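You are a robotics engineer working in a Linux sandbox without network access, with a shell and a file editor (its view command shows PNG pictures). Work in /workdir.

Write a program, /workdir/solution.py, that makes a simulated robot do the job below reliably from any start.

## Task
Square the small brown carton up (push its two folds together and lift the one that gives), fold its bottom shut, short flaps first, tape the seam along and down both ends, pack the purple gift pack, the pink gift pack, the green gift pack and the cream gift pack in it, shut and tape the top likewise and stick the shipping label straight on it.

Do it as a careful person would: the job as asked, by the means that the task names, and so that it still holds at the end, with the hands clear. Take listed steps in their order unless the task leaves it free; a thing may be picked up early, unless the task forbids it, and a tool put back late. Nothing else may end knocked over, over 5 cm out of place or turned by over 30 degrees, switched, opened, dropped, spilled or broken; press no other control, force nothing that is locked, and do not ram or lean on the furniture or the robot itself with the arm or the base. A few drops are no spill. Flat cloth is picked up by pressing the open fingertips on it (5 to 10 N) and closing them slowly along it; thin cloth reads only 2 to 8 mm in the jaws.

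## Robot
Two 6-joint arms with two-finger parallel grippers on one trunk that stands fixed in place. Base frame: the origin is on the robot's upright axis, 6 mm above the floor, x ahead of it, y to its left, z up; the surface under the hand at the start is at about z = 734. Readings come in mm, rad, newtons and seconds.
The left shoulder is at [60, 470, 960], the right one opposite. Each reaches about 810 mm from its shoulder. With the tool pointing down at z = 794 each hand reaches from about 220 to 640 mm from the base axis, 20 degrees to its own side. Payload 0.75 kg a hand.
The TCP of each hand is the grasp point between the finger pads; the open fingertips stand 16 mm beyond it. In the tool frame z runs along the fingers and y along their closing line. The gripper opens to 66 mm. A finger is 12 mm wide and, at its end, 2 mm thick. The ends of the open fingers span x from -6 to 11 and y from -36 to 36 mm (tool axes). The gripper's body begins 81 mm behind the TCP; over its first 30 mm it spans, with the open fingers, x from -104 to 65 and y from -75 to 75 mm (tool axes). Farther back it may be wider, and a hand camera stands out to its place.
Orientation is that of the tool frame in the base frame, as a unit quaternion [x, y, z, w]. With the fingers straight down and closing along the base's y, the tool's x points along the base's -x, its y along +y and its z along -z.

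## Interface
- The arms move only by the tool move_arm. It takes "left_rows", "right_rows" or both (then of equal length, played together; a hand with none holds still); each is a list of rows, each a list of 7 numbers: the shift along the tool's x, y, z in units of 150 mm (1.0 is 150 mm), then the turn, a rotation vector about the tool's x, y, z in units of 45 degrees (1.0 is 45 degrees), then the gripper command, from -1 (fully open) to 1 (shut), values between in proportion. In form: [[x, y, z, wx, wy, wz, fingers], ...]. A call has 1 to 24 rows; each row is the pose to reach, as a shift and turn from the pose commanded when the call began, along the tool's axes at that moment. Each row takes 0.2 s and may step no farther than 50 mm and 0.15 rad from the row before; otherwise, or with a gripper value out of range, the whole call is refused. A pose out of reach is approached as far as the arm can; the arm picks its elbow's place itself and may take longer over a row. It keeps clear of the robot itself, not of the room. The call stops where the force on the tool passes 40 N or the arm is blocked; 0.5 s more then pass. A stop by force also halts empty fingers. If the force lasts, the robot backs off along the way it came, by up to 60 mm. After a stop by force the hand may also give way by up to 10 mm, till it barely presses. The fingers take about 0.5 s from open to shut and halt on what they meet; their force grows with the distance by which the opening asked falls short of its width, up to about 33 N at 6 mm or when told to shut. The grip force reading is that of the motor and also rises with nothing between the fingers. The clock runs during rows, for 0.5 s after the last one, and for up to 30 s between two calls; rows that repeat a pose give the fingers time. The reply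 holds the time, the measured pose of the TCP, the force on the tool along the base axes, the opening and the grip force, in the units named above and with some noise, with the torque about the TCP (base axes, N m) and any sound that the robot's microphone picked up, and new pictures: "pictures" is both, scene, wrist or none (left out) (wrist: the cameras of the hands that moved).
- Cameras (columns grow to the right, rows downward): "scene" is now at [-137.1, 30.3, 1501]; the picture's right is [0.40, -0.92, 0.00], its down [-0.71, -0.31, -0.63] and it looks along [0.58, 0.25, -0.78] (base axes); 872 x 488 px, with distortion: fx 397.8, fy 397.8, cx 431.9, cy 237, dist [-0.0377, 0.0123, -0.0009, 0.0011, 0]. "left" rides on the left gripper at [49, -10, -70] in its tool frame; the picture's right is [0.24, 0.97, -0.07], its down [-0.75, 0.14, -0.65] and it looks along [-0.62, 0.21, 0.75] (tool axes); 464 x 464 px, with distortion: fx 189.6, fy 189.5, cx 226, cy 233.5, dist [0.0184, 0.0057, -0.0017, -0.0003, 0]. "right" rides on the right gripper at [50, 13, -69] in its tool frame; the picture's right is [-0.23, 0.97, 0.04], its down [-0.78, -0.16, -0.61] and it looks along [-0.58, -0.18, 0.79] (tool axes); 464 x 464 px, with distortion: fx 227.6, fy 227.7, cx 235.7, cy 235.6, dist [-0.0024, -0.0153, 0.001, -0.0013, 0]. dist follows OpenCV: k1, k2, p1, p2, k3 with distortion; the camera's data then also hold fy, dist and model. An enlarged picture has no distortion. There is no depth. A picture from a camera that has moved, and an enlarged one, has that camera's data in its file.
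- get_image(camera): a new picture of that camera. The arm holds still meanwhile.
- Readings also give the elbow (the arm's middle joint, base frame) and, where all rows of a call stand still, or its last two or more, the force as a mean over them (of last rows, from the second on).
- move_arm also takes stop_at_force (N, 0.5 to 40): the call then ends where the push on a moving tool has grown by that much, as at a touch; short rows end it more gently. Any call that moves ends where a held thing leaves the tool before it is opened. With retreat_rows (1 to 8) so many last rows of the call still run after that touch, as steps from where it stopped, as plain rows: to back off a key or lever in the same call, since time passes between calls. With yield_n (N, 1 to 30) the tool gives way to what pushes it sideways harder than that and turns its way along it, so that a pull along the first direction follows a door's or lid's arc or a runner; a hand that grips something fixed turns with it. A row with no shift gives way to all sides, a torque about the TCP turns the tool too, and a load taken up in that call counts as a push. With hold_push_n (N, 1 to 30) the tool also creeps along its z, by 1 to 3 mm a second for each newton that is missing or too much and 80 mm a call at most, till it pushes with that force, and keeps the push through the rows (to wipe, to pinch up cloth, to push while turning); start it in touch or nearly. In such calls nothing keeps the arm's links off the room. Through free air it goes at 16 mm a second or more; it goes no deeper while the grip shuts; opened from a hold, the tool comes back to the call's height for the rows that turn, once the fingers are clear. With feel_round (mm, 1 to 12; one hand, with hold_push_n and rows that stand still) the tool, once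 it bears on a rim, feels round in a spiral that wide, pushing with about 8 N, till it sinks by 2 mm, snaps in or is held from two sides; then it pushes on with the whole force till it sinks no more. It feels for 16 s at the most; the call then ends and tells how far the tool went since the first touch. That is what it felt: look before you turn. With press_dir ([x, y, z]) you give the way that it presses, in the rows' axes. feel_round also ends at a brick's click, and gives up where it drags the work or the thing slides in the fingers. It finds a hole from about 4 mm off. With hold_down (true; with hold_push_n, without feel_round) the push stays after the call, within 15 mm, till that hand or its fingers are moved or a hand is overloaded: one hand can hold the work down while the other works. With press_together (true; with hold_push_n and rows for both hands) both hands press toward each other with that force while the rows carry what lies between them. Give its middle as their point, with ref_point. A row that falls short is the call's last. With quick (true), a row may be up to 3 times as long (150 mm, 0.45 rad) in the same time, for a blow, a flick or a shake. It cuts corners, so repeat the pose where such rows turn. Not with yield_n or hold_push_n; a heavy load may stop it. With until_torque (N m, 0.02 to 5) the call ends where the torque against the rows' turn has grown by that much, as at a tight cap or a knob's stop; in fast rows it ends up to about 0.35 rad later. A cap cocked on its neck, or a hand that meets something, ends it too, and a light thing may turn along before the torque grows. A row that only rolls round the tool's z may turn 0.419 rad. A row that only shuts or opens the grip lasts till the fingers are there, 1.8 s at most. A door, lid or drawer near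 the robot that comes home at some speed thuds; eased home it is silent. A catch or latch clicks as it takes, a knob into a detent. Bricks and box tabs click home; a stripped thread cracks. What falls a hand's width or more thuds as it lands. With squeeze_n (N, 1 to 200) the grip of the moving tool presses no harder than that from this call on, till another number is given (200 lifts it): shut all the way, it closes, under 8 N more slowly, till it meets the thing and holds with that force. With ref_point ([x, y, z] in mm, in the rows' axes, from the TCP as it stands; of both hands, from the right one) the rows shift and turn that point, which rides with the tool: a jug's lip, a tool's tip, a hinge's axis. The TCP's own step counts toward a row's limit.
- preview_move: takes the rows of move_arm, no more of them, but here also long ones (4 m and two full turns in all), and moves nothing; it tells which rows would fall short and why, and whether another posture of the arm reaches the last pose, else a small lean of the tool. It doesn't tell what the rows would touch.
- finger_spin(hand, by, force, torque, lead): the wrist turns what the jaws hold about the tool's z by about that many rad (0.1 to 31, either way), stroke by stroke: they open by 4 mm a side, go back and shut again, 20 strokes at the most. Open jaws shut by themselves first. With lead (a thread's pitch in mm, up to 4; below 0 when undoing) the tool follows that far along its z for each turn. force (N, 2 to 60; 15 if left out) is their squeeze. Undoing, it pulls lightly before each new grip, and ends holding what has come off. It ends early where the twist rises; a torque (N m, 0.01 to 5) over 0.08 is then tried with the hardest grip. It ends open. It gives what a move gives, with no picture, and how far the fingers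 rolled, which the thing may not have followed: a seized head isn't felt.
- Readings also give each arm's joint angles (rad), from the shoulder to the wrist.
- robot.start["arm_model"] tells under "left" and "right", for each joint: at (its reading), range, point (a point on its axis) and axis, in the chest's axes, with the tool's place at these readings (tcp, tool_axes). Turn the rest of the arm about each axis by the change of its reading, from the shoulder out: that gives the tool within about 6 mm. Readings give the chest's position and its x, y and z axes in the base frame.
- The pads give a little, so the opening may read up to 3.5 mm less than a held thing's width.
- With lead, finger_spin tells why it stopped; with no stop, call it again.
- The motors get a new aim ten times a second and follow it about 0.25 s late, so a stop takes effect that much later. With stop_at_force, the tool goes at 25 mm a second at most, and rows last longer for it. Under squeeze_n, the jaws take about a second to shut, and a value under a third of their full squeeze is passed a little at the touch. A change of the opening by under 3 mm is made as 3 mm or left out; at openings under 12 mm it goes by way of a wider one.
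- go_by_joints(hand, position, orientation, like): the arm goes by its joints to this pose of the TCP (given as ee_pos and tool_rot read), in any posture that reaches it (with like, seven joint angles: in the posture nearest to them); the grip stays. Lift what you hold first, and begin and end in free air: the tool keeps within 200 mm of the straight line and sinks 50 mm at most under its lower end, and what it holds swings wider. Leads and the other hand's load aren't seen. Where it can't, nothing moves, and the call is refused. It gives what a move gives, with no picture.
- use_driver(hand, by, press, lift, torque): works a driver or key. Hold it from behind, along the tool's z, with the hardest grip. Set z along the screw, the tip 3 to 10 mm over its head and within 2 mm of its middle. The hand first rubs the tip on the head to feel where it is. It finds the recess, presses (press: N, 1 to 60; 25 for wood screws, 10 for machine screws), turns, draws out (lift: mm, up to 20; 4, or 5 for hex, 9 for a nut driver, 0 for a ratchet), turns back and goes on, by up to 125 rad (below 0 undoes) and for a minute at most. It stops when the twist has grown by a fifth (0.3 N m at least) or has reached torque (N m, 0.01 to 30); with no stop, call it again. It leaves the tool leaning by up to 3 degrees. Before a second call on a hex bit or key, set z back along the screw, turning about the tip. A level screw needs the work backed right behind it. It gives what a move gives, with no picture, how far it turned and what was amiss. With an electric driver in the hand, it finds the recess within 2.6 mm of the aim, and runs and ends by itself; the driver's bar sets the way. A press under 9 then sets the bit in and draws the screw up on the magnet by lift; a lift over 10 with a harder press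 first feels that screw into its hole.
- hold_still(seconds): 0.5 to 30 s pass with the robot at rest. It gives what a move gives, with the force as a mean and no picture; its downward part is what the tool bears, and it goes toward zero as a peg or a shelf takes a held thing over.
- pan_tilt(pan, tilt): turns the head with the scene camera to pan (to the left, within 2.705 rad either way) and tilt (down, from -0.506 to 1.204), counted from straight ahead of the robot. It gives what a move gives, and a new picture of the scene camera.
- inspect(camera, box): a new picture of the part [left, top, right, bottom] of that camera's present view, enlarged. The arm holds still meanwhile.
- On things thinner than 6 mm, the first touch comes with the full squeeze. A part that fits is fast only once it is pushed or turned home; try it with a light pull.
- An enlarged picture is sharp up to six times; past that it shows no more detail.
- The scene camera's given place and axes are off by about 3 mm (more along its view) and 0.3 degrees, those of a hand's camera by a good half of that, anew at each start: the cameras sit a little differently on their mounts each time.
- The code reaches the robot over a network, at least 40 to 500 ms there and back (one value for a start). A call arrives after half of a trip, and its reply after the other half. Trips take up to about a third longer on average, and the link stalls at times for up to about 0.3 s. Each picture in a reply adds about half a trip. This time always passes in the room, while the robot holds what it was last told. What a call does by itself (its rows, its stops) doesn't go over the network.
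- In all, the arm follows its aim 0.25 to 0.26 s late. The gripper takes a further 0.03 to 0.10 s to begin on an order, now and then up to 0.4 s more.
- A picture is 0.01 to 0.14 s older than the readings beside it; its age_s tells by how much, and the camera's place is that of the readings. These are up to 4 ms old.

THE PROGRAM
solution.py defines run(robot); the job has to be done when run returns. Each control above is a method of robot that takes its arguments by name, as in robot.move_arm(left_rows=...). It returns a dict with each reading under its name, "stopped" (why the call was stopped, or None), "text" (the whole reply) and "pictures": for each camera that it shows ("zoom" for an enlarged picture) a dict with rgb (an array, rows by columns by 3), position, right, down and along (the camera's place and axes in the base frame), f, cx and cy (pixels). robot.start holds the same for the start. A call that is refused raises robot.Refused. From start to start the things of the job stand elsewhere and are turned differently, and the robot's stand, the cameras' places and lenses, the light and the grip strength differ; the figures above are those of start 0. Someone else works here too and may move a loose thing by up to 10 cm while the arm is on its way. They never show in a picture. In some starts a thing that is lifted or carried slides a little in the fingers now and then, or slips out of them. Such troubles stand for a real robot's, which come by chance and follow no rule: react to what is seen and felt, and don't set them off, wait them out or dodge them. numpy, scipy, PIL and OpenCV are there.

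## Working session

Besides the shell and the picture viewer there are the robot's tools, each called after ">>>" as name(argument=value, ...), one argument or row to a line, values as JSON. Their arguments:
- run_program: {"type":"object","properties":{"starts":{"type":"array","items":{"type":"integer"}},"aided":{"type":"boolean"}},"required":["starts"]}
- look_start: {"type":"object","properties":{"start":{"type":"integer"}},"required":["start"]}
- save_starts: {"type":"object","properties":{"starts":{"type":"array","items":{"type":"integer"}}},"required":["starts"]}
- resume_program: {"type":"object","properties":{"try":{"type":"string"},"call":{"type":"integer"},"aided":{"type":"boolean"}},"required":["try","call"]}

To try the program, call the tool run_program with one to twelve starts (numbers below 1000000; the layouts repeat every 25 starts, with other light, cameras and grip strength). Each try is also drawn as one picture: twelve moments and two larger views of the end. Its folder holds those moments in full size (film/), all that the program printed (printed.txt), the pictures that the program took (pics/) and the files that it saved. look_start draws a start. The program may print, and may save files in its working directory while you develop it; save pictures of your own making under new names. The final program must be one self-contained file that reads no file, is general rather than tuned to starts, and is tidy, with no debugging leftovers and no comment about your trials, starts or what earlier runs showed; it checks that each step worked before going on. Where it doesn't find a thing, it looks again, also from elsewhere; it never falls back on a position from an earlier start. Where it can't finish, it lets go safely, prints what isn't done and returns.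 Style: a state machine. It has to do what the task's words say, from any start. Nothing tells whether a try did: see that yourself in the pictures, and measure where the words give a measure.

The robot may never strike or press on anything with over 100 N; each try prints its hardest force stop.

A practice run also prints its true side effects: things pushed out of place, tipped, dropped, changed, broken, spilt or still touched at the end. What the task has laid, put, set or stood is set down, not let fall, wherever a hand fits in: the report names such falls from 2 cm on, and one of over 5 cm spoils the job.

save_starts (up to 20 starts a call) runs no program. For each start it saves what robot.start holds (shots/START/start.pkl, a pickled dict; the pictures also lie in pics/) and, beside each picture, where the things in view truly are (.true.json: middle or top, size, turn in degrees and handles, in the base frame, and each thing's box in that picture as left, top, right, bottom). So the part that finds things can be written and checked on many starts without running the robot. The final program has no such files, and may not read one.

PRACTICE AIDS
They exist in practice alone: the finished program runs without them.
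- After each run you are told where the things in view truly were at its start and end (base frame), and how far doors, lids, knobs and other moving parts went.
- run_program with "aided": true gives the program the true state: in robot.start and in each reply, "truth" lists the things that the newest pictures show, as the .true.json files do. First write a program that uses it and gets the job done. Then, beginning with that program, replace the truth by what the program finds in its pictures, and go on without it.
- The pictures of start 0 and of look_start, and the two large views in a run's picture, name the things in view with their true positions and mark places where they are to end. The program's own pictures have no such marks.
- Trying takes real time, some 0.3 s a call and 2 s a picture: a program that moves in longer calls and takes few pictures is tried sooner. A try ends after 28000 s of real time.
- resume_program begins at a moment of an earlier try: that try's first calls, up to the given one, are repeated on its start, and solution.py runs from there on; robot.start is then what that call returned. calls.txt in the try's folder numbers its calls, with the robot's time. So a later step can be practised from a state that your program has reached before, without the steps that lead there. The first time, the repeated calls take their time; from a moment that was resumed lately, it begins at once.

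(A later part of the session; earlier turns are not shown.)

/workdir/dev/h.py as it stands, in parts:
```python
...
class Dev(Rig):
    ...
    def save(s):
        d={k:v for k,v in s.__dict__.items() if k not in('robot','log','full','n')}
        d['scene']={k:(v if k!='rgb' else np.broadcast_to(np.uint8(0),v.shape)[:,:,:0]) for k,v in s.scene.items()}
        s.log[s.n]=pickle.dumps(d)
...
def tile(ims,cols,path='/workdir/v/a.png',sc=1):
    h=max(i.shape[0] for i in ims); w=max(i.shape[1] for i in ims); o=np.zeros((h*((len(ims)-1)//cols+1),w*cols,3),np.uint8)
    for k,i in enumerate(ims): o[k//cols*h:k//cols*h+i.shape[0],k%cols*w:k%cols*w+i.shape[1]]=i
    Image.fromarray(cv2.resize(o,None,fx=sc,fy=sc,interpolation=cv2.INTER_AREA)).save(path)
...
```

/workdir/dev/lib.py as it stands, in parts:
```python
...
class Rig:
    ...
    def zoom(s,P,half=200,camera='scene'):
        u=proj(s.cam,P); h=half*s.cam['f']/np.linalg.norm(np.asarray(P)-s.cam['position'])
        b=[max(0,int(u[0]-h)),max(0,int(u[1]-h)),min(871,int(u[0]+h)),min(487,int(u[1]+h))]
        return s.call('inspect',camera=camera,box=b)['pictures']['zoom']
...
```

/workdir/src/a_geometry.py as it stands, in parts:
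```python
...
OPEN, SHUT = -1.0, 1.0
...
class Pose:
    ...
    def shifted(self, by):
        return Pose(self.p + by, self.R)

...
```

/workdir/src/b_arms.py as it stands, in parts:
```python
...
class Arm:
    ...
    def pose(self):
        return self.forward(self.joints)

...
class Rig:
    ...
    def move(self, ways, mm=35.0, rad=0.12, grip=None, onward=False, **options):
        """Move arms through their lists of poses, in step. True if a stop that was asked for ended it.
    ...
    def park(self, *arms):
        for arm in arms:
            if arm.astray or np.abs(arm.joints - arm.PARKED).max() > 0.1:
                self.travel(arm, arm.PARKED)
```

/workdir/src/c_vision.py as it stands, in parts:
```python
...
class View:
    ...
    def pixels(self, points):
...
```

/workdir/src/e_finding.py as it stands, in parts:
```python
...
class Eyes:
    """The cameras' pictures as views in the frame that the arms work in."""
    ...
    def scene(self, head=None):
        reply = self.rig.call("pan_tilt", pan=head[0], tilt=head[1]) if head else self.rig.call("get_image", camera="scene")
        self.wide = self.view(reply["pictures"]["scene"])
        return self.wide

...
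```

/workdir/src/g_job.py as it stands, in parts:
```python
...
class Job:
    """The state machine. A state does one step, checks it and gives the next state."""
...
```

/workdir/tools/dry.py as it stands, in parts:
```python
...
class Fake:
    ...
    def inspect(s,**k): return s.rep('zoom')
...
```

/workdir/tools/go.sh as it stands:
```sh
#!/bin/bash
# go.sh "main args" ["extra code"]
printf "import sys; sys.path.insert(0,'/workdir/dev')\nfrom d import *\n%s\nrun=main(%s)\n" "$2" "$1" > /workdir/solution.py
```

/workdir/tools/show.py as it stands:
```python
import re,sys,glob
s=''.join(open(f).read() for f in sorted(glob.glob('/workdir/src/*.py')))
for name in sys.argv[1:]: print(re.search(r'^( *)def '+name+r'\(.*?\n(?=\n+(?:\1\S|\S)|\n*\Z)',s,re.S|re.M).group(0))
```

View /workdir/runs/131_start69/film.png

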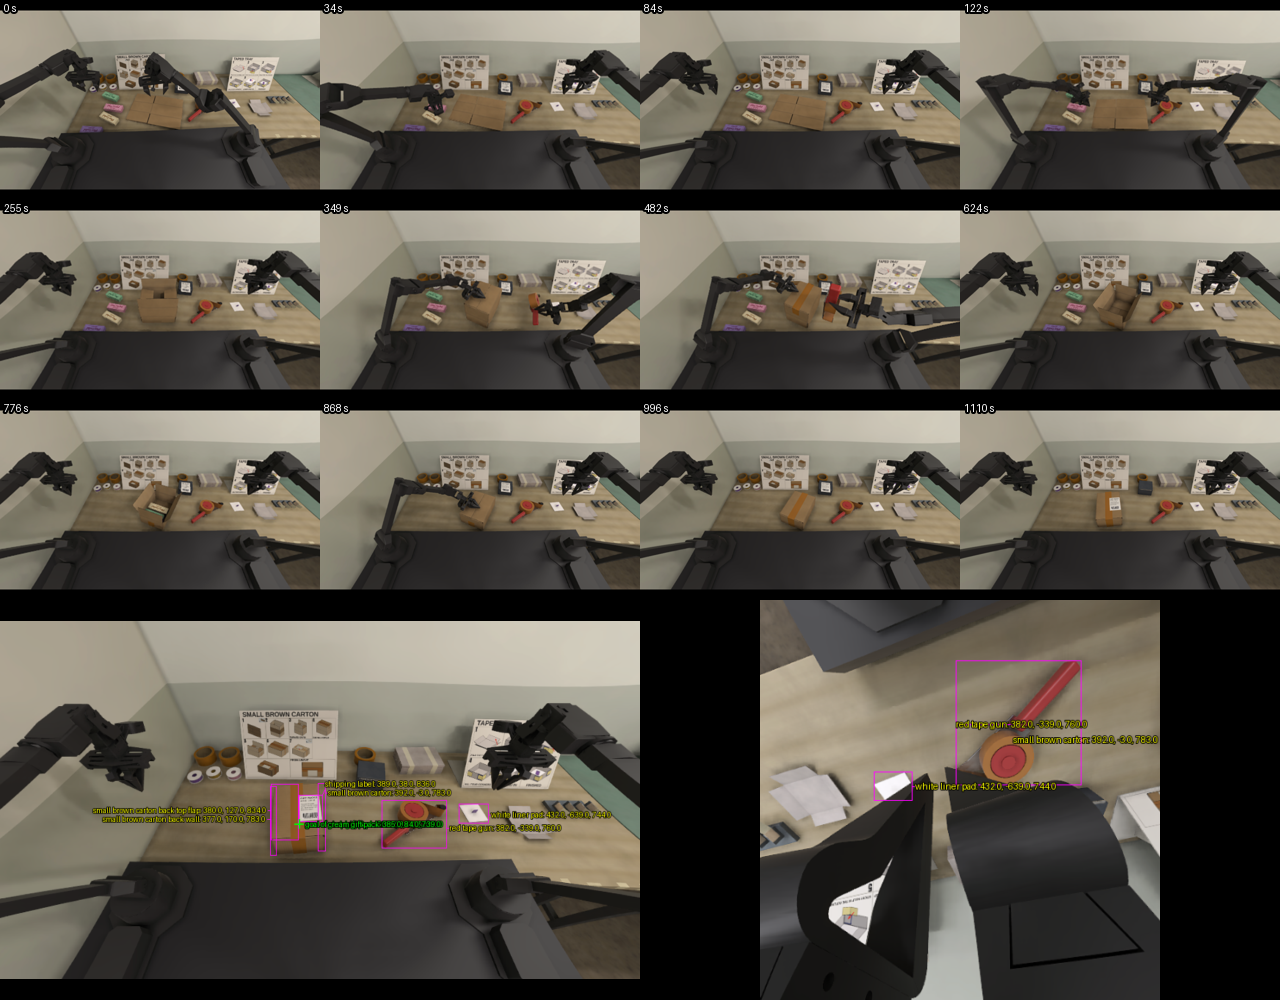

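```bash
cd /workdir && cat runs/131_start69/printed.txt | tail; ls runs/131_start69 runs/131_start69/film; python3 tools/show.py find_tape find_stuck_label; sed -n '/^class Label/,$p' src/d_things.py
```

```text
take_gun: the tape gun sits askew in the hand
runs/131_start69:
calls.txt
film
film.png
pics
printed.txt
solution.py

runs/131_start69/film:
00_0s.png
01_34s.png
02_84s.png
03_122s.png
04_255s.png
05_349s.png
06_482s.png
07_624s.png
08_776s.png
09_868s.png
10_996s.png
11_1110s.png
def find_tape(view, face, places):
    """For places along a face's x axis: whether there is tape to the left of it, and whether to the right."""
    spots = face @ np.array([[(x, y, 0) for y in (-60, 60, -7, 7)] for x in places], float)
    warmth = view.at(view.pixels(spots), cv2.GaussianBlur(view.tones, (0, 0), 1.5))[..., 1:].sum(-1)
    card = np.median(warmth[:, :2], axis=0).max()
    return warmth[:, 2:] > card + 0.25

def find_stuck_label(view, place):
    """The label near its place on the lid, and the share of its edges found."""
    label = max((place.shifted(by) for by in grid(40, 40, 8)),
                key=lambda frame: view.at(view.pixels(frame @ grid(54, 36, 6)))[:, 0].mean())
    label, share = slide([view.unprinted(label.p)], Label.EDGE, label, (14, 9, 5, 3, 2))
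    return label, share * (label_stands_out(view, label) > 0.25)

class Label:
    """The label on its feeder. Its frame lies amid the label, x along it and into the feeder."""

    HEIGHT, LENGTH, WIDTH = 75.0, 114.0, 76.0
    EDGE = loop(CORNERS[[0, 2, 6, 4], :3] * (LENGTH / 2, WIDTH / 2, 0))
    FEEDER = box((-24, 82), (-58.5, 58.5), (-HEIGHT, -1))
    WHITE = np.array([(x, y, 0) for x in (-45, -15, 15, 45) for y in (-30, 0, 30)])
    DARK = np.array([*[(x, y, 0) for x in (-5, 25, 55) for y in (-48, 48)], (70, -30, 0), (70, 0, 0), (70, 30, 0)])
```

```bash
cd /workdir; ls runs/131_start69/pics | tail -4; ls v | head -50 | tr '\n' ' '; ls runs | head -8; ls runs/00[12]*/pics | head -40 | tr '\n' ' '
```

```text
569_zoom.json
569_zoom.png
570_zoom.json
570_zoom.png
a.png b.png left.png right.png 002_start0
003_start0
004_start0
005_start1
006_start1
006_start2
007_start1
008_start1
000_left.json 000_left.png 000_right.json 000_right.png 000_scene.json 000_scene.png 003_scene.json 003_scene.png 004_zoom.json 004_zoom.png 005_zoom.json 005_zoom.png 006_zoom.json 006_zoom.png 007_zoom.json 007_zoom.png 008_zoom.json 008_zoom.png 009_zoom.json 009_zoom.png 010_zoom.json 010_zoom.png 011_zoom.json 011_zoom.png 012_zoom.json 012_zoom.png 
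```

```bash
cd /workdir && cat > solution.py <<'EOF'
import sys; sys.path.insert(0,'/workdir/dev')
from d import *
def run(robot):
    j=Job(robot)
    for arm in j.rig.arms:
        j.rig.move({arm: arm.pose.shifted(Z * max(0.0, 950 - arm.pose.p[2]))}, grip=OPEN); j.rig.park(arm)
    j.eyes.scene(Eyes.AHEAD)
    px=j.eyes.wide.pixels(np.array([(700,330,1020),(680,-170,740)],float))
    Image.fromarray(robot.inspect(camera='scene',box=[int(px[0,0]),max(0,int(px[0,1])),int(px[1,0]),int(px[1,1])+10])['pictures']['zoom']['rgb']).save('leaf.png')
EOF
```

```text
(no output)
```

>>> run_program(
  starts=[46,39],
  aided=true,
)

```text
start 46: the program ran to its end; ended at 9 s after 6 calls; force stops 0; side effects: none; picture: runs/132_start46/film.png
truly, at the start (base frame, mm): small brown carton middle [380.0, 62.0, 751.0], turned -99.0 degrees; purple gift pack middle [361.0, 330.0, 767.0], turned -91.0 degrees; small brown carton inside top [336.0, 69.0, 837.0], turned -99.0 degrees; pink gift pack middle [522.0, 449.0, 767.0], turned -3.0 degrees; green gift pack middle [451.0, 282.0, 767.0], turned -98.0 degrees; cream gift pack middle [274.0, 310.0, 767.0], turned 102.0 degrees; shipping label middle [633.0, -248.0, 824.0], turned -92.0 degrees; small brown carton left wall middle [386.0, 97.0, 758.0], turned to 2.0 degrees (shut 90.0, open 0.0); small brown carton back wall middle [355.0, -106.0, 760.0], turned to 178.0 degrees (shut 90.0, open 0.0); small brown carton front bottom flap middle [288.0, 76.0, 751.0], turned to 0.0 degrees (shut 90.0, open 0.0); small brown carton left bottom flap middle [297.0, 110.0, 758.0], turned to 0.0 degrees (shut 90.0, open 0.0); small brown carton back bottom flap middle [262.0, -92.0, 760.0], turned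 to 0.0 degrees (shut 90.0, open 0.0); small brown carton front top flap middle [473.0, 48.0, 751.0], turned to 0.0 degrees (shut 90.0, open 0.0); small brown carton left top flap middle [475.0, 83.0, 758.0], turned to 0.0 degrees (shut 90.0, open 0.0); small brown carton back top flap middle [447.0, -120.0, 760.0], turned to 0.0 degrees (shut 90.0, open 0.0); carton leaflet middle [673.0, 73.0, 882.0], turned -95.0 degrees
truly, at the end (base frame, mm): small brown carton middle [380.0, 62.0, 751.0], turned -99.0 degrees; purple gift pack middle [361.0, 330.0, 767.0], turned -91.0 degrees; small brown carton inside top [336.0, 69.0, 837.0], turned -99.0 degrees; pink gift pack middle [522.0, 449.0, 767.0], turned -3.0 degrees; green gift pack middle [451.0, 282.0, 767.0], turned -98.0 degrees; cream gift pack middle [274.0, 310.0, 767.0], turned 102.0 degrees; shipping label middle [633.0, -248.0, 824.0], turned -92.0 degrees; red tape gun middle [430.0, -397.0, 778.0], turned -8.0 degrees; white liner pad middle [431.0, -686.0, 762.0], turned -87.0 degrees
truly, parts that move: small brown carton left wall turns from 90 (shut) to 0 (open) degrees: 2 at the start, 2 to 2 on the way, 2 at the end; small brown carton back wall turns from 90 (shut) to 0 (open) degrees: 178 at the start, 178 to 178 on the way, 178 at the end; small brown carton front bottom flap turns from 90 (shut) to 0 (open) degrees: 0 at the start, 0 to 0 on the way, 0 at the end; small brown carton left bottom flap turns from 90 (shut) to 0 (open) degrees: 0 at the start, 0 to 0 on the way, 0 at the end; small brown carton back bottom flap turns from 90 (shut) to 0 (open) degrees: 0 at the start, 0 to 0 on the way, 0 at the end; small brown carton front top flap turns from 90 (shut) to 0 (open)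 degrees: 0 at the start, 0 to 0 on the way, 0 at the end; small brown carton left top flap turns from 90 (shut) to 0 (open) degrees: 0 at the start, 0 to 0 on the way, 0 at the end; small brown carton back top flap turns from 90 (shut) to 0 (open) degrees: 0 at the start, 0 to 0 on the way, 0 at the end

start 39: the program ran to its end; ended at 9 s after 6 calls; force stops 0; side effects: none; picture: runs/132_start39/film.png
truly, at the start (base frame, mm): purple gift pack middle [608.0, 158.0, 748.0], turned -85.0 degrees; small brown carton inside top [361.0, 123.0, 819.0], turned -86.0 degrees; pink gift pack middle [447.0, 391.0, 748.0], turned 97.0 degrees; green gift pack middle [364.0, 389.0, 748.0], turned 109.0 degrees; cream gift pack middle [295.0, 332.0, 748.0], turned 96.0 degrees; shipping label middle [665.0, -163.0, 806.0], turned -86.0 degrees; small brown carton back bottom flap middle [323.0, -50.0, 742.0], turned to 0.0 degrees (shut 90.0, open 0.0); small brown carton back wall middle [417.0, -44.0, 742.0], turned to 178.0 degrees (shut 90.0, open 0.0); small brown carton left bottom flap middle [313.0, 155.0, 739.0], turned to 0.0 degrees (shut 90.0, open 0.0); small brown carton left wall middle [403.0, 161.0, 739.0], turned to 2.0 degrees (shut 90.0, open 0.0); small brown carton front bottom flap middle [312.0, 120.0, 732.0], turned to 0.0 degrees (shut 90.0, open 0.0); small brown carton left top flap middle [493.0, 167.0, 739.0], turned to 0.0 degrees (shut 90.0, open 0.0); small brown carton back top flap middle [510.0, -38.0, 742.0], turned to 0.0 degrees (shut 90.0, open 0.0); small brown carton front top flap middle [499.0, 132.0, 732.0], turned to 0.0 degrees (shut 90.0, open 0.0)
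truly, at the end (base frame, mm): purple gift pack middle [608.0, 158.0, 748.0], turned -85.0 degrees; small brown carton inside top [361.0, 123.0, 819.0], turned -86.0 degrees; pink gift pack middle [447.0, 391.0, 748.0], turned 97.0 degrees; green gift pack middle [364.0, 389.0, 748.0], turned 109.0 degrees; cream gift pack middle [295.0, 332.0, 748.0], turned 96.0 degrees; shipping label middle [665.0, -163.0, 806.0], turned -86.0 degrees; red tape gun middle [465.0, -328.0, 760.0], turned 32.0 degrees
truly, parts that move: small brown carton back bottom flap turns from 90 (shut) to 0 (open) degrees: 0 at the start, 0 to 0 on the way, 0 at the end; small brown carton back wall turns from 90 (shut) to 0 (open) degrees: 178 at the start, 178 to 178 on the way, 178 at the end; small brown carton left bottom flap turns from 90 (shut) to 0 (open) degrees: 0 at the start, 0 to 0 on the way, 0 at the end; small brown carton left wall turns from 90 (shut) to 0 (open) degrees: 2 at the start, 2 to 2 on the way, 2 at the end; small brown carton front bottom flap turns from 90 (shut) to 0 (open) degrees: 0 at the start, 0 to 0 on the way, 0 at the end; small brown carton left top flap turns from 90 (shut) to 0 (open) degrees: 0 at the start, 0 to 0 on the way, 0 at the end; small brown carton back top flap turns from 90 (shut) to 0 (open) degrees: 0 at the start, 0 to 0 on the way, 0 at the end; small brown carton front top flap turns from 90 (shut) to 0 (open) degrees: 0 at the start, 0 to 0 on the way, 0 at the end
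```

```bash
cd /workdir && cat src/*.py > solution.py; python3 - <<'EOF'
import sys; sys.path.insert(0,'/workdir/dev'); from d import *
L=lambda f:np.array(Image.open(f).convert('RGB'))
tile([L('runs/132_start46/leaf.png'),L('runs/132_start39/leaf.png'),L('runs/131_start69/pics/570_zoom.png'),L(sorted(glob.glob('runs/131_start70/pics/*zoom.png'))[-1])],2)
EOF
```

```text
(no output)
```

View /workdir/v/a.png

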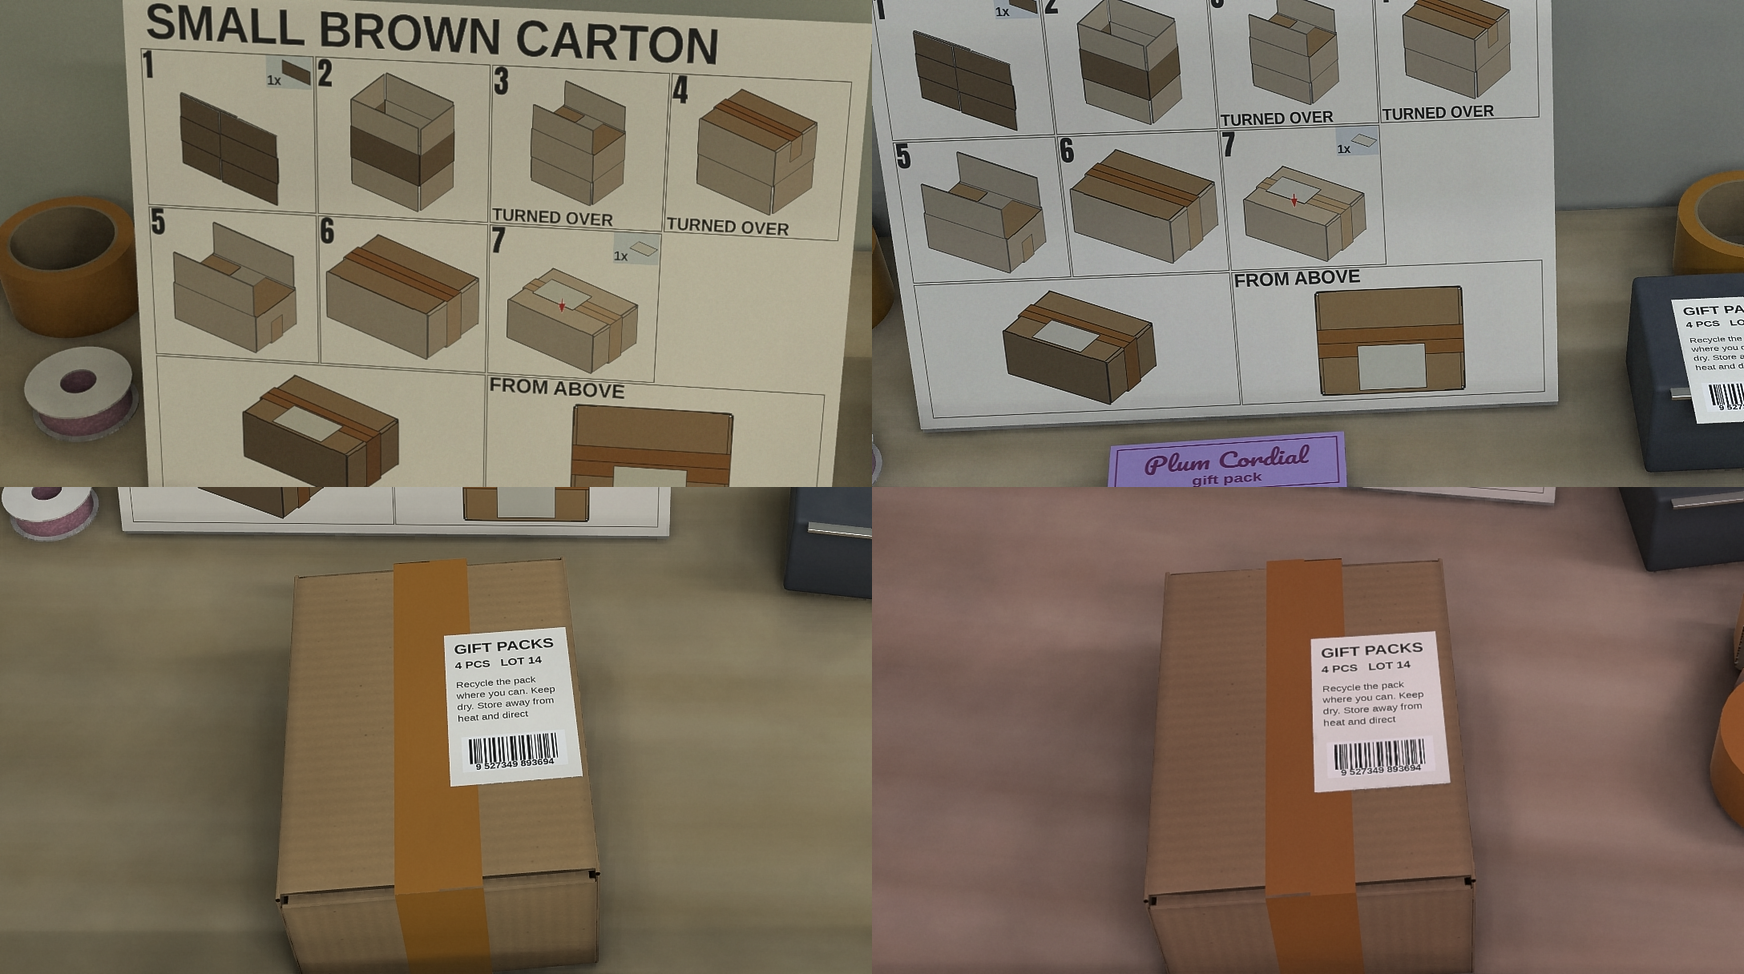

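```bash
cd /workdir && tools/go.sh ""
```

```text
(no output)
```

>>> run_program(
  starts=[53,54,55,56,57,58,59,60,61,62,63,65],
)

```text
start 53: the program ran to its end; ended at 1132 s after 510 calls; force stops 0; side effects: none; picture: runs/133_start53/film.png
truly, at the start (base frame, mm): small brown carton middle [440.0, 53.0, 743.0], turned -102.0 degrees; purple gift pack middle [334.0, 389.0, 758.0], turned -87.0 degrees; small brown carton inside top [396.0, 62.0, 830.0], turned -102.0 degrees; pink gift pack middle [662.0, 220.0, 758.0], turned -79.0 degrees; green gift pack middle [549.0, 341.0, 758.0], turned -75.0 degrees; cream gift pack middle [423.0, 346.0, 758.0], turned -83.0 degrees; shipping label middle [712.0, -182.0, 817.0], turned -95.0 degrees; small brown carton back bottom flap middle [314.0, -94.0, 753.0], turned to 0.0 degrees (shut 90.0, open 0.0); small brown carton back wall middle [405.0, -113.0, 753.0], turned to 178.0 degrees (shut 90.0, open 0.0); small brown carton front bottom flap middle [348.0, 72.0, 743.0], turned to 0.0 degrees (shut 90.0, open 0.0); small brown carton left bottom flap middle [359.0, 106.0, 750.0], turned to 0.0 degrees (shut 90.0, open 0.0); small brown carton left wall middle [447.0, 88.0, 750.0], turned to 2.0 degrees (shut 90.0, open 0.0); small brown carton back top flap middle [497.0, -132.0, 753.0], turned to 0.0 degrees (shut 90.0, open 0.0); small brown carton front top flap middle [532.0, 34.0, 743.0], turned to 0.0 degrees (shut 90.0, open 0.0); small brown carton left top flap middle [535.0, 69.0, 750.0], turned to 0.0 degrees (shut 90.0, open 0.0); red tape gun middle [481.0, -341.0, 770.0], turned 18.0 degrees
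truly, at the end (base frame, mm): small brown carton middle [392.0, 1.0, 794.0], turned -175.0 degrees; purple gift pack middle [324.0, 81.0, 765.0], turned -84.0 degrees; small brown carton inside top [385.0, 87.0, 749.0], turned -175.0 degrees; green gift pack middle [311.0, 82.0, 798.0], turned -84.0 degrees; cream gift pack middle [378.0, 86.0, 794.0], turned -86.0 degrees; shipping label middle [387.0, 48.0, 847.0], turned -85.0 degrees; red tape gun middle [490.0, -339.0, 770.0], turned 18.0 degrees; small brown carton back wall middle [376.0, 174.0, 794.0], turned to 90.5 degrees (shut 90.0, open 0.0); small brown carton back top flap middle [379.0, 131.0, 845.0], turned to 89.6 degrees (shut 90.0, open 0.0)
truly, parts that move: small brown carton back bottom flap turns from 90 (shut) to 0 (open) degrees: 0 at the start, 0 to 90 on the way, 90 at the end; small brown carton back wall turns from 90 (shut) to 0 (open) degrees: 178 at the start, 46.7 to 178 on the way, 90.5 at the end; small brown carton front bottom flap turns from 90 (shut) to 0 (open) degrees: 0 at the start, 0 to 90.4 on the way, 90 at the end; small brown carton left bottom flap turns from 90 (shut) to 0 (open) degrees: 0 at the start, -1.2 to 163.7 on the way, 90.5 at the end; small brown carton left wall turns from 90 (shut) to 0 (open) degrees: 2 at the start, 2 to 133.3 on the way, 89.5 at the end; small brown carton back top flap turns from 90 (shut) to 0 (open) degrees: 0 at the start, -47.7 to 89.6 on the way, 89.6 at the end; small brown carton front top flap turns from 90 (shut) to 0 (open) degrees: 0 at the start, -48.5 to 90.3 on the way, 90.1 at the end; small brown carton left top flap turns from 90 (shut) to 0 (open) degrees: 0 at the start, 0 to 159.5 on the way, 89.9 at the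 end

start 54: the program ran to its end; ended at 1436 s after 635 calls; force stops 3, the hardest at 42 N; side effects: none; picture: runs/133_start54/film.png
truly, at the start (base frame, mm): small brown carton middle [349.0, 58.0, 746.0], turned -74.0 degrees; purple gift pack middle [294.0, 342.0, 760.0], turned -81.0 degrees; small brown carton inside top [306.0, 46.0, 833.0], turned -74.0 degrees; pink gift pack middle [384.0, 307.0, 760.0], turned -93.0 degrees; green gift pack middle [514.0, 172.0, 760.0], turned -79.0 degrees; cream gift pack middle [592.0, 332.0, 760.0], turned -57.0 degrees; shipping label middle [596.0, -272.0, 819.0], turned -73.0 degrees; small brown carton back bottom flap middle [306.0, -131.0, 756.0], turned to 0.0 degrees (shut 90.0, open 0.0); small brown carton front bottom flap middle [259.0, 32.0, 746.0], turned to 0.0 degrees (shut 90.0, open 0.0); small brown carton left bottom flap middle [253.0, 67.0, 753.0], turned to 0.0 degrees (shut 90.0, open 0.0); small brown carton back wall middle [396.0, -105.0, 756.0], turned to 178.0 degrees (shut 90.0, open 0.0); small brown carton left wall middle [339.0, 92.0, 753.0], turned to 2.0 degrees (shut 90.0, open 0.0); small brown carton back top flap middle [486.0, -79.0, 756.0], turned to 0.0 degrees (shut 90.0, open 0.0); small brown carton front top flap middle [439.0, 84.0, 746.0], turned to 0.0 degrees (shut 90.0, open 0.0); small brown carton left top flap middle [426.0, 117.0, 753.0], turned to 0.0 degrees (shut 90.0, open 0.0); gold ribbon reel middle [671.0, 396.0, 755.0], turned -109.0 degrees
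truly, at the end (base frame, mm): small brown carton middle [392.0, -4.0, 797.0], turned -178.0 degrees; purple gift pack middle [329.0, 81.0, 768.0], turned -90.0 degrees; green gift pack middle [321.0, 81.0, 800.0], turned -89.0 degrees; cream gift pack middle [387.0, 85.0, 797.0], turned -91.0 degrees; shipping label middle [386.0, 45.0, 849.0], turned -89.0 degrees; red tape gun middle [356.0, -344.0, 773.0], turned 58.0 degrees; white liner pad middle [400.0, -710.0, 758.0], turned -90.0 degrees; small brown carton back wall middle [389.0, 169.0, 797.0], turned to 89.7 degrees (shut 90.0, open 0.0); small brown carton back top flap middle [390.0, 126.0, 847.0], turned to 89.7 degrees (shut 90.0, open 0.0)
truly, parts that move: small brown carton back bottom flap turns from 90 (shut) to 0 (open) degrees: 0 at the start, -0.2 to 90 on the way, 90 at the end; small brown carton front bottom flap turns from 90 (shut) to 0 (open) degrees: 0 at the start, 0 to 90.4 on the way, 90 at the end; small brown carton left bottom flap turns from 90 (shut) to 0 (open) degrees: 0 at the start, -1.9 to 163.4 on the way, 89.7 at the end; small brown carton back wall turns from 90 (shut) to 0 (open) degrees: 178 at the start, 45.4 to 178 on the way, 89.7 at the end; small brown carton left wall turns from 90 (shut) to 0 (open) degrees: 2 at the start, 2 to 134.6 on the way, 90.3 at the end; small brown carton back top flap turns from 90 (shut) to 0 (open) degrees: 0 at the start, -36.9 to 89.8 on the way, 89.7 at the end; small brown carton front top flap turns from 90 (shut) to 0 (open) degrees: 0 at the start, -37 to 90.3 on the way, 90.1 at the end; small brown carton left top flap turns from 90 (shut) to 0 (open) degrees: 0 at the start, 0 to 155.9 on the way, 89.8 at the end

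start 55: the program ran to its end; ended at 1016 s after 521 calls; force stops 0; side effects: none; picture: runs/133_start55/film.png
truly, at the start (base frame, mm): small brown carton middle [456.0, 94.0, 746.0], turned -96.0 degrees; purple gift pack middle [474.0, 351.0, 762.0], turned 89.0 degrees; small brown carton inside top [412.0, 99.0, 833.0], turned -96.0 degrees; pink gift pack middle [366.0, 351.0, 762.0], turned 92.0 degrees; green gift pack middle [558.0, 314.0, 762.0], turned -84.0 degrees; cream gift pack middle [667.0, 352.0, 762.0], turned -129.0 degrees; shipping label middle [675.0, -242.0, 820.0], turned -112.0 degrees; small brown carton back bottom flap middle [344.0, -65.0, 756.0], turned to 0.0 degrees (shut 90.0, open 0.0); small brown carton back wall middle [437.0, -75.0, 756.0], turned to 178.0 degrees (shut 90.0, open 0.0); small brown carton front bottom flap middle [363.0, 104.0, 746.0], turned to 0.0 degrees (shut 90.0, open 0.0); small brown carton left bottom flap middle [371.0, 139.0, 753.0], turned to 0.0 degrees (shut 90.0, open 0.0); small brown carton left wall middle [460.0, 128.0, 753.0], turned to 2.0 degrees (shut 90.0, open 0.0); small brown carton back top flap middle [530.0, -86.0, 756.0], turned to 0.0 degrees (shut 90.0, open 0.0); small brown carton front top flap middle [550.0, 83.0, 746.0], turned to 0.0 degrees (shut 90.0, open 0.0); small brown carton left top flap middle [550.0, 118.0, 753.0], turned to 0.0 degrees (shut 90.0, open 0.0)
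truly, at the end (base frame, mm): small brown carton middle [392.0, 0.0, 797.0], turned -175.0 degrees; purple gift pack middle [324.0, 82.0, 769.0], turned 96.0 degrees; small brown carton inside top [384.0, 86.0, 752.0], turned -175.0 degrees; pink gift pack middle [385.0, 88.0, 766.0], turned 95.0 degrees; green gift pack middle [315.0, 80.0, 805.0], turned -84.0 degrees; cream gift pack middle [375.0, 87.0, 801.0], turned -84.0 degrees; shipping label middle [386.0, 46.0, 850.0], turned -86.0 degrees; red tape gun middle [461.0, -435.0, 774.0], turned -9.0 degrees; small brown carton back wall middle [375.0, 172.0, 797.0], turned to 90.3 degrees (shut 90.0, open 0.0); small brown carton back top flap middle [379.0, 129.0, 848.0], turned to 90.2 degrees (shut 90.0, open 0.0); white liner pad middle [479.0, -692.0, 758.0], turned -90.0 degrees
truly, parts that move: small brown carton back bottom flap turns from 90 (shut) to 0 (open) degrees: 0 at the start, 0 to 90.3 on the way, 90 at the end; small brown carton back wall turns from 90 (shut) to 0 (open) degrees: 178 at the start, 47.1 to 178 on the way, 90.3 at the end; small brown carton front bottom flap turns from 90 (shut) to 0 (open) degrees: 0 at the start, 0 to 90.4 on the way, 90 at the end; small brown carton left bottom flap turns from 90 (shut) to 0 (open) degrees: 0 at the start, -0.9 to 162.2 on the way, 89.7 at the end; small brown carton left wall turns from 90 (shut) to 0 (open) degrees: 2 at the start, 2 to 132.9 on the way, 89.7 at the end; small brown carton back top flap turns from 90 (shut) to 0 (open) degrees: 0 at the start, -47.9 to 90.3 on the way, 90.2 at the end; small brown carton front top flap turns from 90 (shut) to 0 (open) degrees: 0 at the start, -48 to 90.3 on the way, 90.2 at the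 end; small brown carton left top flap turns from 90 (shut) to 0 (open) degrees: 0 at the start, 0 to 160.9 on the way, 89.9 at the end

start 56: the program ran to its end; ended at 1182 s after 523 calls; force stops 0; side effects: none; picture: runs/133_start56/film.png
truly, at the start (base frame, mm): small brown carton middle [354.0, 74.0, 749.0], turned -92.0 degrees; purple gift pack middle [530.0, 365.0, 766.0], turned -71.0 degrees; small brown carton inside top [309.0, 76.0, 836.0], turned -92.0 degrees; pink gift pack middle [256.0, 331.0, 766.0], turned -67.0 degrees; green gift pack middle [412.0, 406.0, 766.0], turned 58.0 degrees; cream gift pack middle [561.0, 96.0, 766.0], turned -92.0 degrees; shipping label middle [582.0, -240.0, 822.0], turned -92.0 degrees; white liner pad middle [424.0, -694.0, 760.0], turned -86.0 degrees; grey tray blank fourth wall middle [368.0, -837.0, 755.0], turned to 24.5 degrees (shut 90.0, open 0.0); small brown carton left wall middle [355.0, 109.0, 756.0], turned to 2.0 degrees (shut 90.0, open 0.0); small brown carton left bottom flap middle [265.0, 113.0, 756.0], turned to 0.0 degrees (shut 90.0, open 0.0); red tape gun middle [370.0, -389.0, 776.0], turned 68.0 degrees; small brown carton left top flap middle [445.0, 106.0, 756.0], turned to 0.0 degrees (shut 90.0, open 0.0); small brown carton front bottom flap middle [260.0, 78.0, 749.0], turned to 0.0 degrees (shut 90.0, open 0.0); grey tray blank third wall middle [430.0, -904.0, 755.0], turned to 24.5 degrees (shut 90.0, open 0.0); grey tray blank middle [366.0, -902.0, 748.0], turned -92.0 degrees
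truly, at the end (base frame, mm): small brown carton middle [388.0, -1.0, 800.0], turned -177.0 degrees; purple gift pack middle [321.0, 82.0, 773.0], turned -89.0 degrees; pink gift pack middle [382.0, 87.0, 770.0], turned -86.0 degrees; green gift pack middle [309.0, 78.0, 811.0], turned 94.0 degrees; cream gift pack middle [374.0, 88.0, 807.0], turned -87.0 degrees; shipping label middle [383.0, 45.0, 852.0], turned -88.0 degrees; red tape gun middle [373.0, -384.0, 776.0], turned 67.0 degrees; small brown carton back wall middle [376.0, 172.0, 800.0], turned to 90.6 degrees (shut 90.0, open 0.0); small brown carton back top flap middle [379.0, 129.0, 850.0], turned to 90.2 degrees (shut 90.0, open 0.0); white liner pad middle [424.0, -694.0, 760.0], turned -86.0 degrees
truly, parts that move: grey tray blank fourth wall turns from 90 (shut) to 0 (open) degrees: 24.5 at the start, 24.5 to 24.5 on the way, 24.5 at the end; small brown carton left wall turns from 90 (shut) to 0 (open) degrees: 2 at the start, 2 to 133.6 on the way, 89.4 at the end; small brown carton left bottom flap turns from 90 (shut) to 0 (open) degrees: 0 at the start, -1.9 to 164.5 on the way, 89.7 at the end; small brown carton left top flap turns from 90 (shut) to 0 (open) degrees: 0 at the start, 0 to 160.2 on the way, 89.9 at the end; small brown carton front bottom flap turns from 90 (shut) to 0 (open) degrees: 0 at the start, 0 to 90.4 on the way, 90 at the end; grey tray blank third wall turns from 90 (shut) to 0 (open) degrees: 24.5 at the start, 24.5 to 24.5 on the way, 24.5 at the end; grey tray blank first wall turns from 90 (shut) to 0 (open) degrees: 24.5 at the start, 24.5 to 24.5 on the way, 24.5 at the end; grey tray blank second wall turns from 90 (shut) to 0 (open) degrees: 24.5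 at the start, 24.5 to 24.5 on the way, 24.5 at the end

start 57: the program ran to its end; ended at 934 s after 471 calls; force stops 4, the hardest at 47 N; side effects: none; picture: runs/133_start57/film.png
truly, at the start (base frame, mm): small brown carton middle [364.0, 170.0, 742.0], turned -86.0 degrees; purple gift pack middle [247.0, 386.0, 759.0], turned -74.0 degrees; small brown carton inside top [319.0, 167.0, 829.0], turned -86.0 degrees; pink gift pack middle [539.0, 482.0, 759.0], turned 85.0 degrees; green gift pack middle [560.0, 296.0, 759.0], turned -101.0 degrees; cream gift pack middle [409.0, 393.0, 759.0], turned -30.0 degrees; shipping label middle [624.0, -118.0, 816.0], turned -86.0 degrees; small brown carton back bottom flap middle [282.0, -6.0, 752.0], turned to 0.0 degrees (shut 90.0, open 0.0); small brown carton back wall middle [375.0, 0.0, 752.0], turned to 178.0 degrees (shut 90.0, open 0.0); small brown carton front bottom flap middle [270.0, 163.0, 742.0], turned to 0.0 degrees (shut 90.0, open 0.0); small brown carton left bottom flap middle [272.0, 198.0, 749.0], turned to 0.0 degrees (shut 90.0, open 0.0); small brown carton left wall middle [361.0, 205.0, 749.0], turned to 2.0 degrees (shut 90.0, open 0.0); small brown carton back top flap middle [469.0, 7.0, 752.0], turned to 0.0 degrees (shut 90.0, open 0.0); small brown carton front top flap middle [457.0, 176.0, 742.0], turned to 0.0 degrees (shut 90.0, open 0.0); small brown carton left top flap middle [451.0, 211.0, 749.0], turned to 0.0 degrees (shut 90.0, open 0.0); red tape gun middle [421.0, -283.0, 769.0], turned 30.0 degrees
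truly, at the end (base frame, mm): small brown carton middle [437.0, -285.0, 873.0], turned -136.0 degrees; purple gift pack middle [317.0, -242.0, 836.0], turned 134.0 degrees; small brown carton inside top [401.0, -247.0, 791.0], turned -136.0 degrees; pink gift pack middle [388.0, -234.0, 796.0], turned 133.0 degrees; green gift pack middle [284.0, -230.0, 818.0], turned 134.0 degrees; cream gift pack middle [375.0, -222.0, 828.0], turned -48.0 degrees; shipping label middle [630.0, -112.0, 816.0], turned -91.0 degrees; small brown carton right top flap middle [279.0, -273.0, 902.0], turned to 26.4 degrees (shut 90.0, open 0.0); small brown carton front top flap middle [409.0, -256.0, 958.0], turned to -11.6 degrees (shut 90.0, open 0.0); small brown carton right wall middle [296.0, -317.0, 829.0], turned to 88.5 degrees (shut 90.0, open 0.0); small brown carton right bottom flap middle [343.0, -304.0, 788.0], turned to 89.7 degrees (shut 90.0, open 0.0); small brown carton front bottom flap middle [429.0, -277.0, 808.0], turned to 90.0 degrees (shut 90.0, open 0.0); red tape gun middle [432.0, -327.0, 769.0], turned 34.0 degrees; small brown carton left top flap middle [421.0, -158.0, 876.0], turned to 79.7 degrees (shut 90.0, open 0.0); small brown carton back top flap middle [286.0, -136.0, 851.0], turned to -27.5 degrees (shut 90.0, open 0.0); small brown carton back bottom flap middle [373.0, -226.0, 763.0], turned to 90.0 degrees (shut 90.0, open 0.0)
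truly, parts that move: small brown carton back bottom flap turns from 90 (shut) to 0 (open) degrees: 0 at the start, 0 to 90.1 on the way, 90 at the end; small brown carton back wall turns from 90 (shut) to 0 (open) degrees: 178 at the start, 47 to 178 on the way, 91.5 at the end; small brown carton front bottom flap turns from 90 (shut) to 0 (open) degrees: 0 at the start, -0.3 to 90.4 on the way, 90 at the end; small brown carton left bottom flap turns from 90 (shut) to 0 (open) degrees: 0 at the start, -1.4 to 163.8 on the way, 89.7 at the end; small brown carton left wall turns from 90 (shut) to 0 (open) degrees: 2 at the start, 2 to 133 on the way, 88.5 at the end; small brown carton back top flap turns from 90 (shut) to 0 (open) degrees: 0 at the start, -48 to 1.4 on the way, -27.5 at the end; small brown carton front top flap turns from 90 (shut) to 0 (open) degrees: 0 at the start, -48.3 to 6.2 on the way, -11.6 at the end; small brown carton left top flap turns from 90 (shut) to 0 (open) degrees: 0 at the start, 0 to 154.1 on the way, 79.7 at the end

start 58: the program ran to its end; ended at 1048 s after 513 calls; force stops 0; side effects: none; picture: runs/133_start58/film.png
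truly, at the start (base frame, mm): small brown carton middle [396.0, 60.0, 732.0], turned -76.0 degrees; purple gift pack middle [262.0, 321.0, 748.0], turned -103.0 degrees; small brown carton inside top [353.0, 49.0, 819.0], turned -76.0 degrees; pink gift pack middle [352.0, 308.0, 748.0], turned -78.0 degrees; green gift pack middle [598.0, 334.0, 748.0], turned -50.0 degrees; cream gift pack middle [468.0, 358.0, 748.0], turned -102.0 degrees; shipping label middle [670.0, -206.0, 806.0], turned -91.0 degrees; small brown carton front bottom flap middle [305.0, 38.0, 732.0], turned to 0.0 degrees (shut 90.0, open 0.0); small brown carton left bottom flap middle [300.0, 73.0, 739.0], turned to 0.0 degrees (shut 90.0, open 0.0); small brown carton back bottom flap middle [345.0, -127.0, 742.0], turned to 0.0 degrees (shut 90.0, open 0.0); small brown carton left wall middle [388.0, 94.0, 739.0], turned to 2.0 degrees (shut 90.0, open 0.0); small brown carton back wall middle [437.0, -105.0, 742.0], turned to 178.0 degrees (shut 90.0, open 0.0); pink ribbon reel middle [660.0, 396.0, 742.0], turned -86.0 degrees; small brown carton left top flap middle [475.0, 116.0, 739.0], turned to 0.0 degrees (shut 90.0, open 0.0); small brown carton front top flap middle [487.0, 82.0, 732.0], turned to 0.0 degrees (shut 90.0, open 0.0); gold ribbon reel middle [692.0, 481.0, 742.0], turned -96.0 degrees
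truly, at the end (base frame, mm): small brown carton middle [393.0, 3.0, 783.0], turned -176.0 degrees; purple gift pack middle [325.0, 87.0, 755.0], turned -86.0 degrees; small brown carton inside top [387.0, 89.0, 738.0], turned -176.0 degrees; pink gift pack middle [387.0, 92.0, 751.0], turned -88.0 degrees; green gift pack middle [313.0, 98.0, 790.0], turned -86.0 degrees; cream gift pack middle [378.0, 91.0, 786.0], turned -87.0 degrees; shipping label middle [385.0, 51.0, 836.0], turned -87.0 degrees; red tape gun middle [489.0, -387.0, 759.0], turned 7.0 degrees; small brown carton back wall middle [381.0, 176.0, 783.0], turned to 90.3 degrees (shut 90.0, open 0.0); small brown carton back top flap middle [384.0, 133.0, 834.0], turned to 89.7 degrees (shut 90.0, open 0.0)
truly, parts that move: small brown carton front bottom flap turns from 90 (shut) to 0 (open) degrees: 0 at the start, 0 to 90.4 on the way, 90 at the end; small brown carton left bottom flap turns from 90 (shut) to 0 (open) degrees: 0 at the start, -1.2 to 162.5 on the way, 89.7 at the end; small brown carton back bottom flap turns from 90 (shut) to 0 (open) degrees: 0 at the start, -0.5 to 90 on the way, 90 at the end; small brown carton left wall turns from 90 (shut) to 0 (open) degrees: 2 at the start, 2 to 135 on the way, 89.7 at the end; small brown carton back wall turns from 90 (shut) to 0 (open) degrees: 178 at the start, 45 to 178 on the way, 90.3 at the end; small brown carton left top flap turns from 90 (shut) to 0 (open) degrees: 0 at the start, 0 to 160.2 on the way, 89.9 at the end; small brown carton front top flap turns from 90 (shut) to 0 (open) degrees: 0 at the start, -50.4 to 90.3 on the way, 90.1 at the end; small brown carton back top flap turns from 90 (shut) to 0 (open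) degrees: 0 at the start, -48.4 to 89.8 on the way, 89.7 at the end

start 59: the program ran to its end; ended at 1154 s after 518 calls; force stops 0; side effects: none; picture: runs/133_start59/film.png
truly, at the start (base frame, mm): small brown carton middle [338.0, 129.0, 751.0], turned -91.0 degrees; purple gift pack middle [581.0, 419.0, 769.0], turned -73.0 degrees; small brown carton inside top [294.0, 130.0, 838.0], turned -91.0 degrees; pink gift pack middle [378.0, 424.0, 769.0], turned -78.0 degrees; green gift pack middle [467.0, 422.0, 769.0], turned -95.0 degrees; cream gift pack middle [271.0, 407.0, 769.0], turned 70.0 degrees; shipping label middle [648.0, -127.0, 825.0], turned -83.0 degrees; small brown carton back wall middle [335.0, -41.0, 761.0], turned to 178.0 degrees (shut 90.0, open 0.0); small brown carton back top flap middle [429.0, -43.0, 761.0], turned to 0.0 degrees (shut 90.0, open 0.0); small brown carton back bottom flap middle [241.0, -39.0, 761.0], turned to 0.0 degrees (shut 90.0, open 0.0); small brown carton front top flap middle [432.0, 127.0, 751.0], turned to 0.0 degrees (shut 90.0, open 0.0); small brown carton left wall middle [339.0, 164.0, 758.0], turned to 2.0 degrees (shut 90.0, open 0.0); small brown carton front bottom flap middle [244.0, 131.0, 751.0], turned to 0.0 degrees (shut 90.0, open 0.0); small brown carton left top flap middle [429.0, 162.0, 758.0], turned to 0.0 degrees (shut 90.0, open 0.0); small brown carton left bottom flap middle [249.0, 166.0, 758.0], turned to 0.0 degrees (shut 90.0, open 0.0); label feeder middle [674.0, -124.0, 787.0], turned -83.0 degrees
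truly, at the end (base frame, mm): small brown carton middle [400.0, -4.0, 802.0], turned -175.0 degrees; purple gift pack middle [329.0, 75.0, 776.0], turned -83.0 degrees; pink gift pack middle [395.0, 84.0, 772.0], turned -86.0 degrees; green gift pack middle [320.0, 80.0, 813.0], turned -85.0 degrees; cream gift pack middle [386.0, 82.0, 810.0], turned 94.0 degrees; shipping label middle [395.0, 45.0, 855.0], turned -85.0 degrees; red tape gun middle [437.0, -341.0, 779.0], turned 9.0 degrees; small brown carton back wall middle [383.0, 169.0, 802.0], turned to 90.4 degrees (shut 90.0, open 0.0); small brown carton back top flap middle [387.0, 126.0, 853.0], turned to 89.8 degrees (shut 90.0, open 0.0); white liner pad middle [528.0, -600.0, 763.0], turned -82.0 degrees
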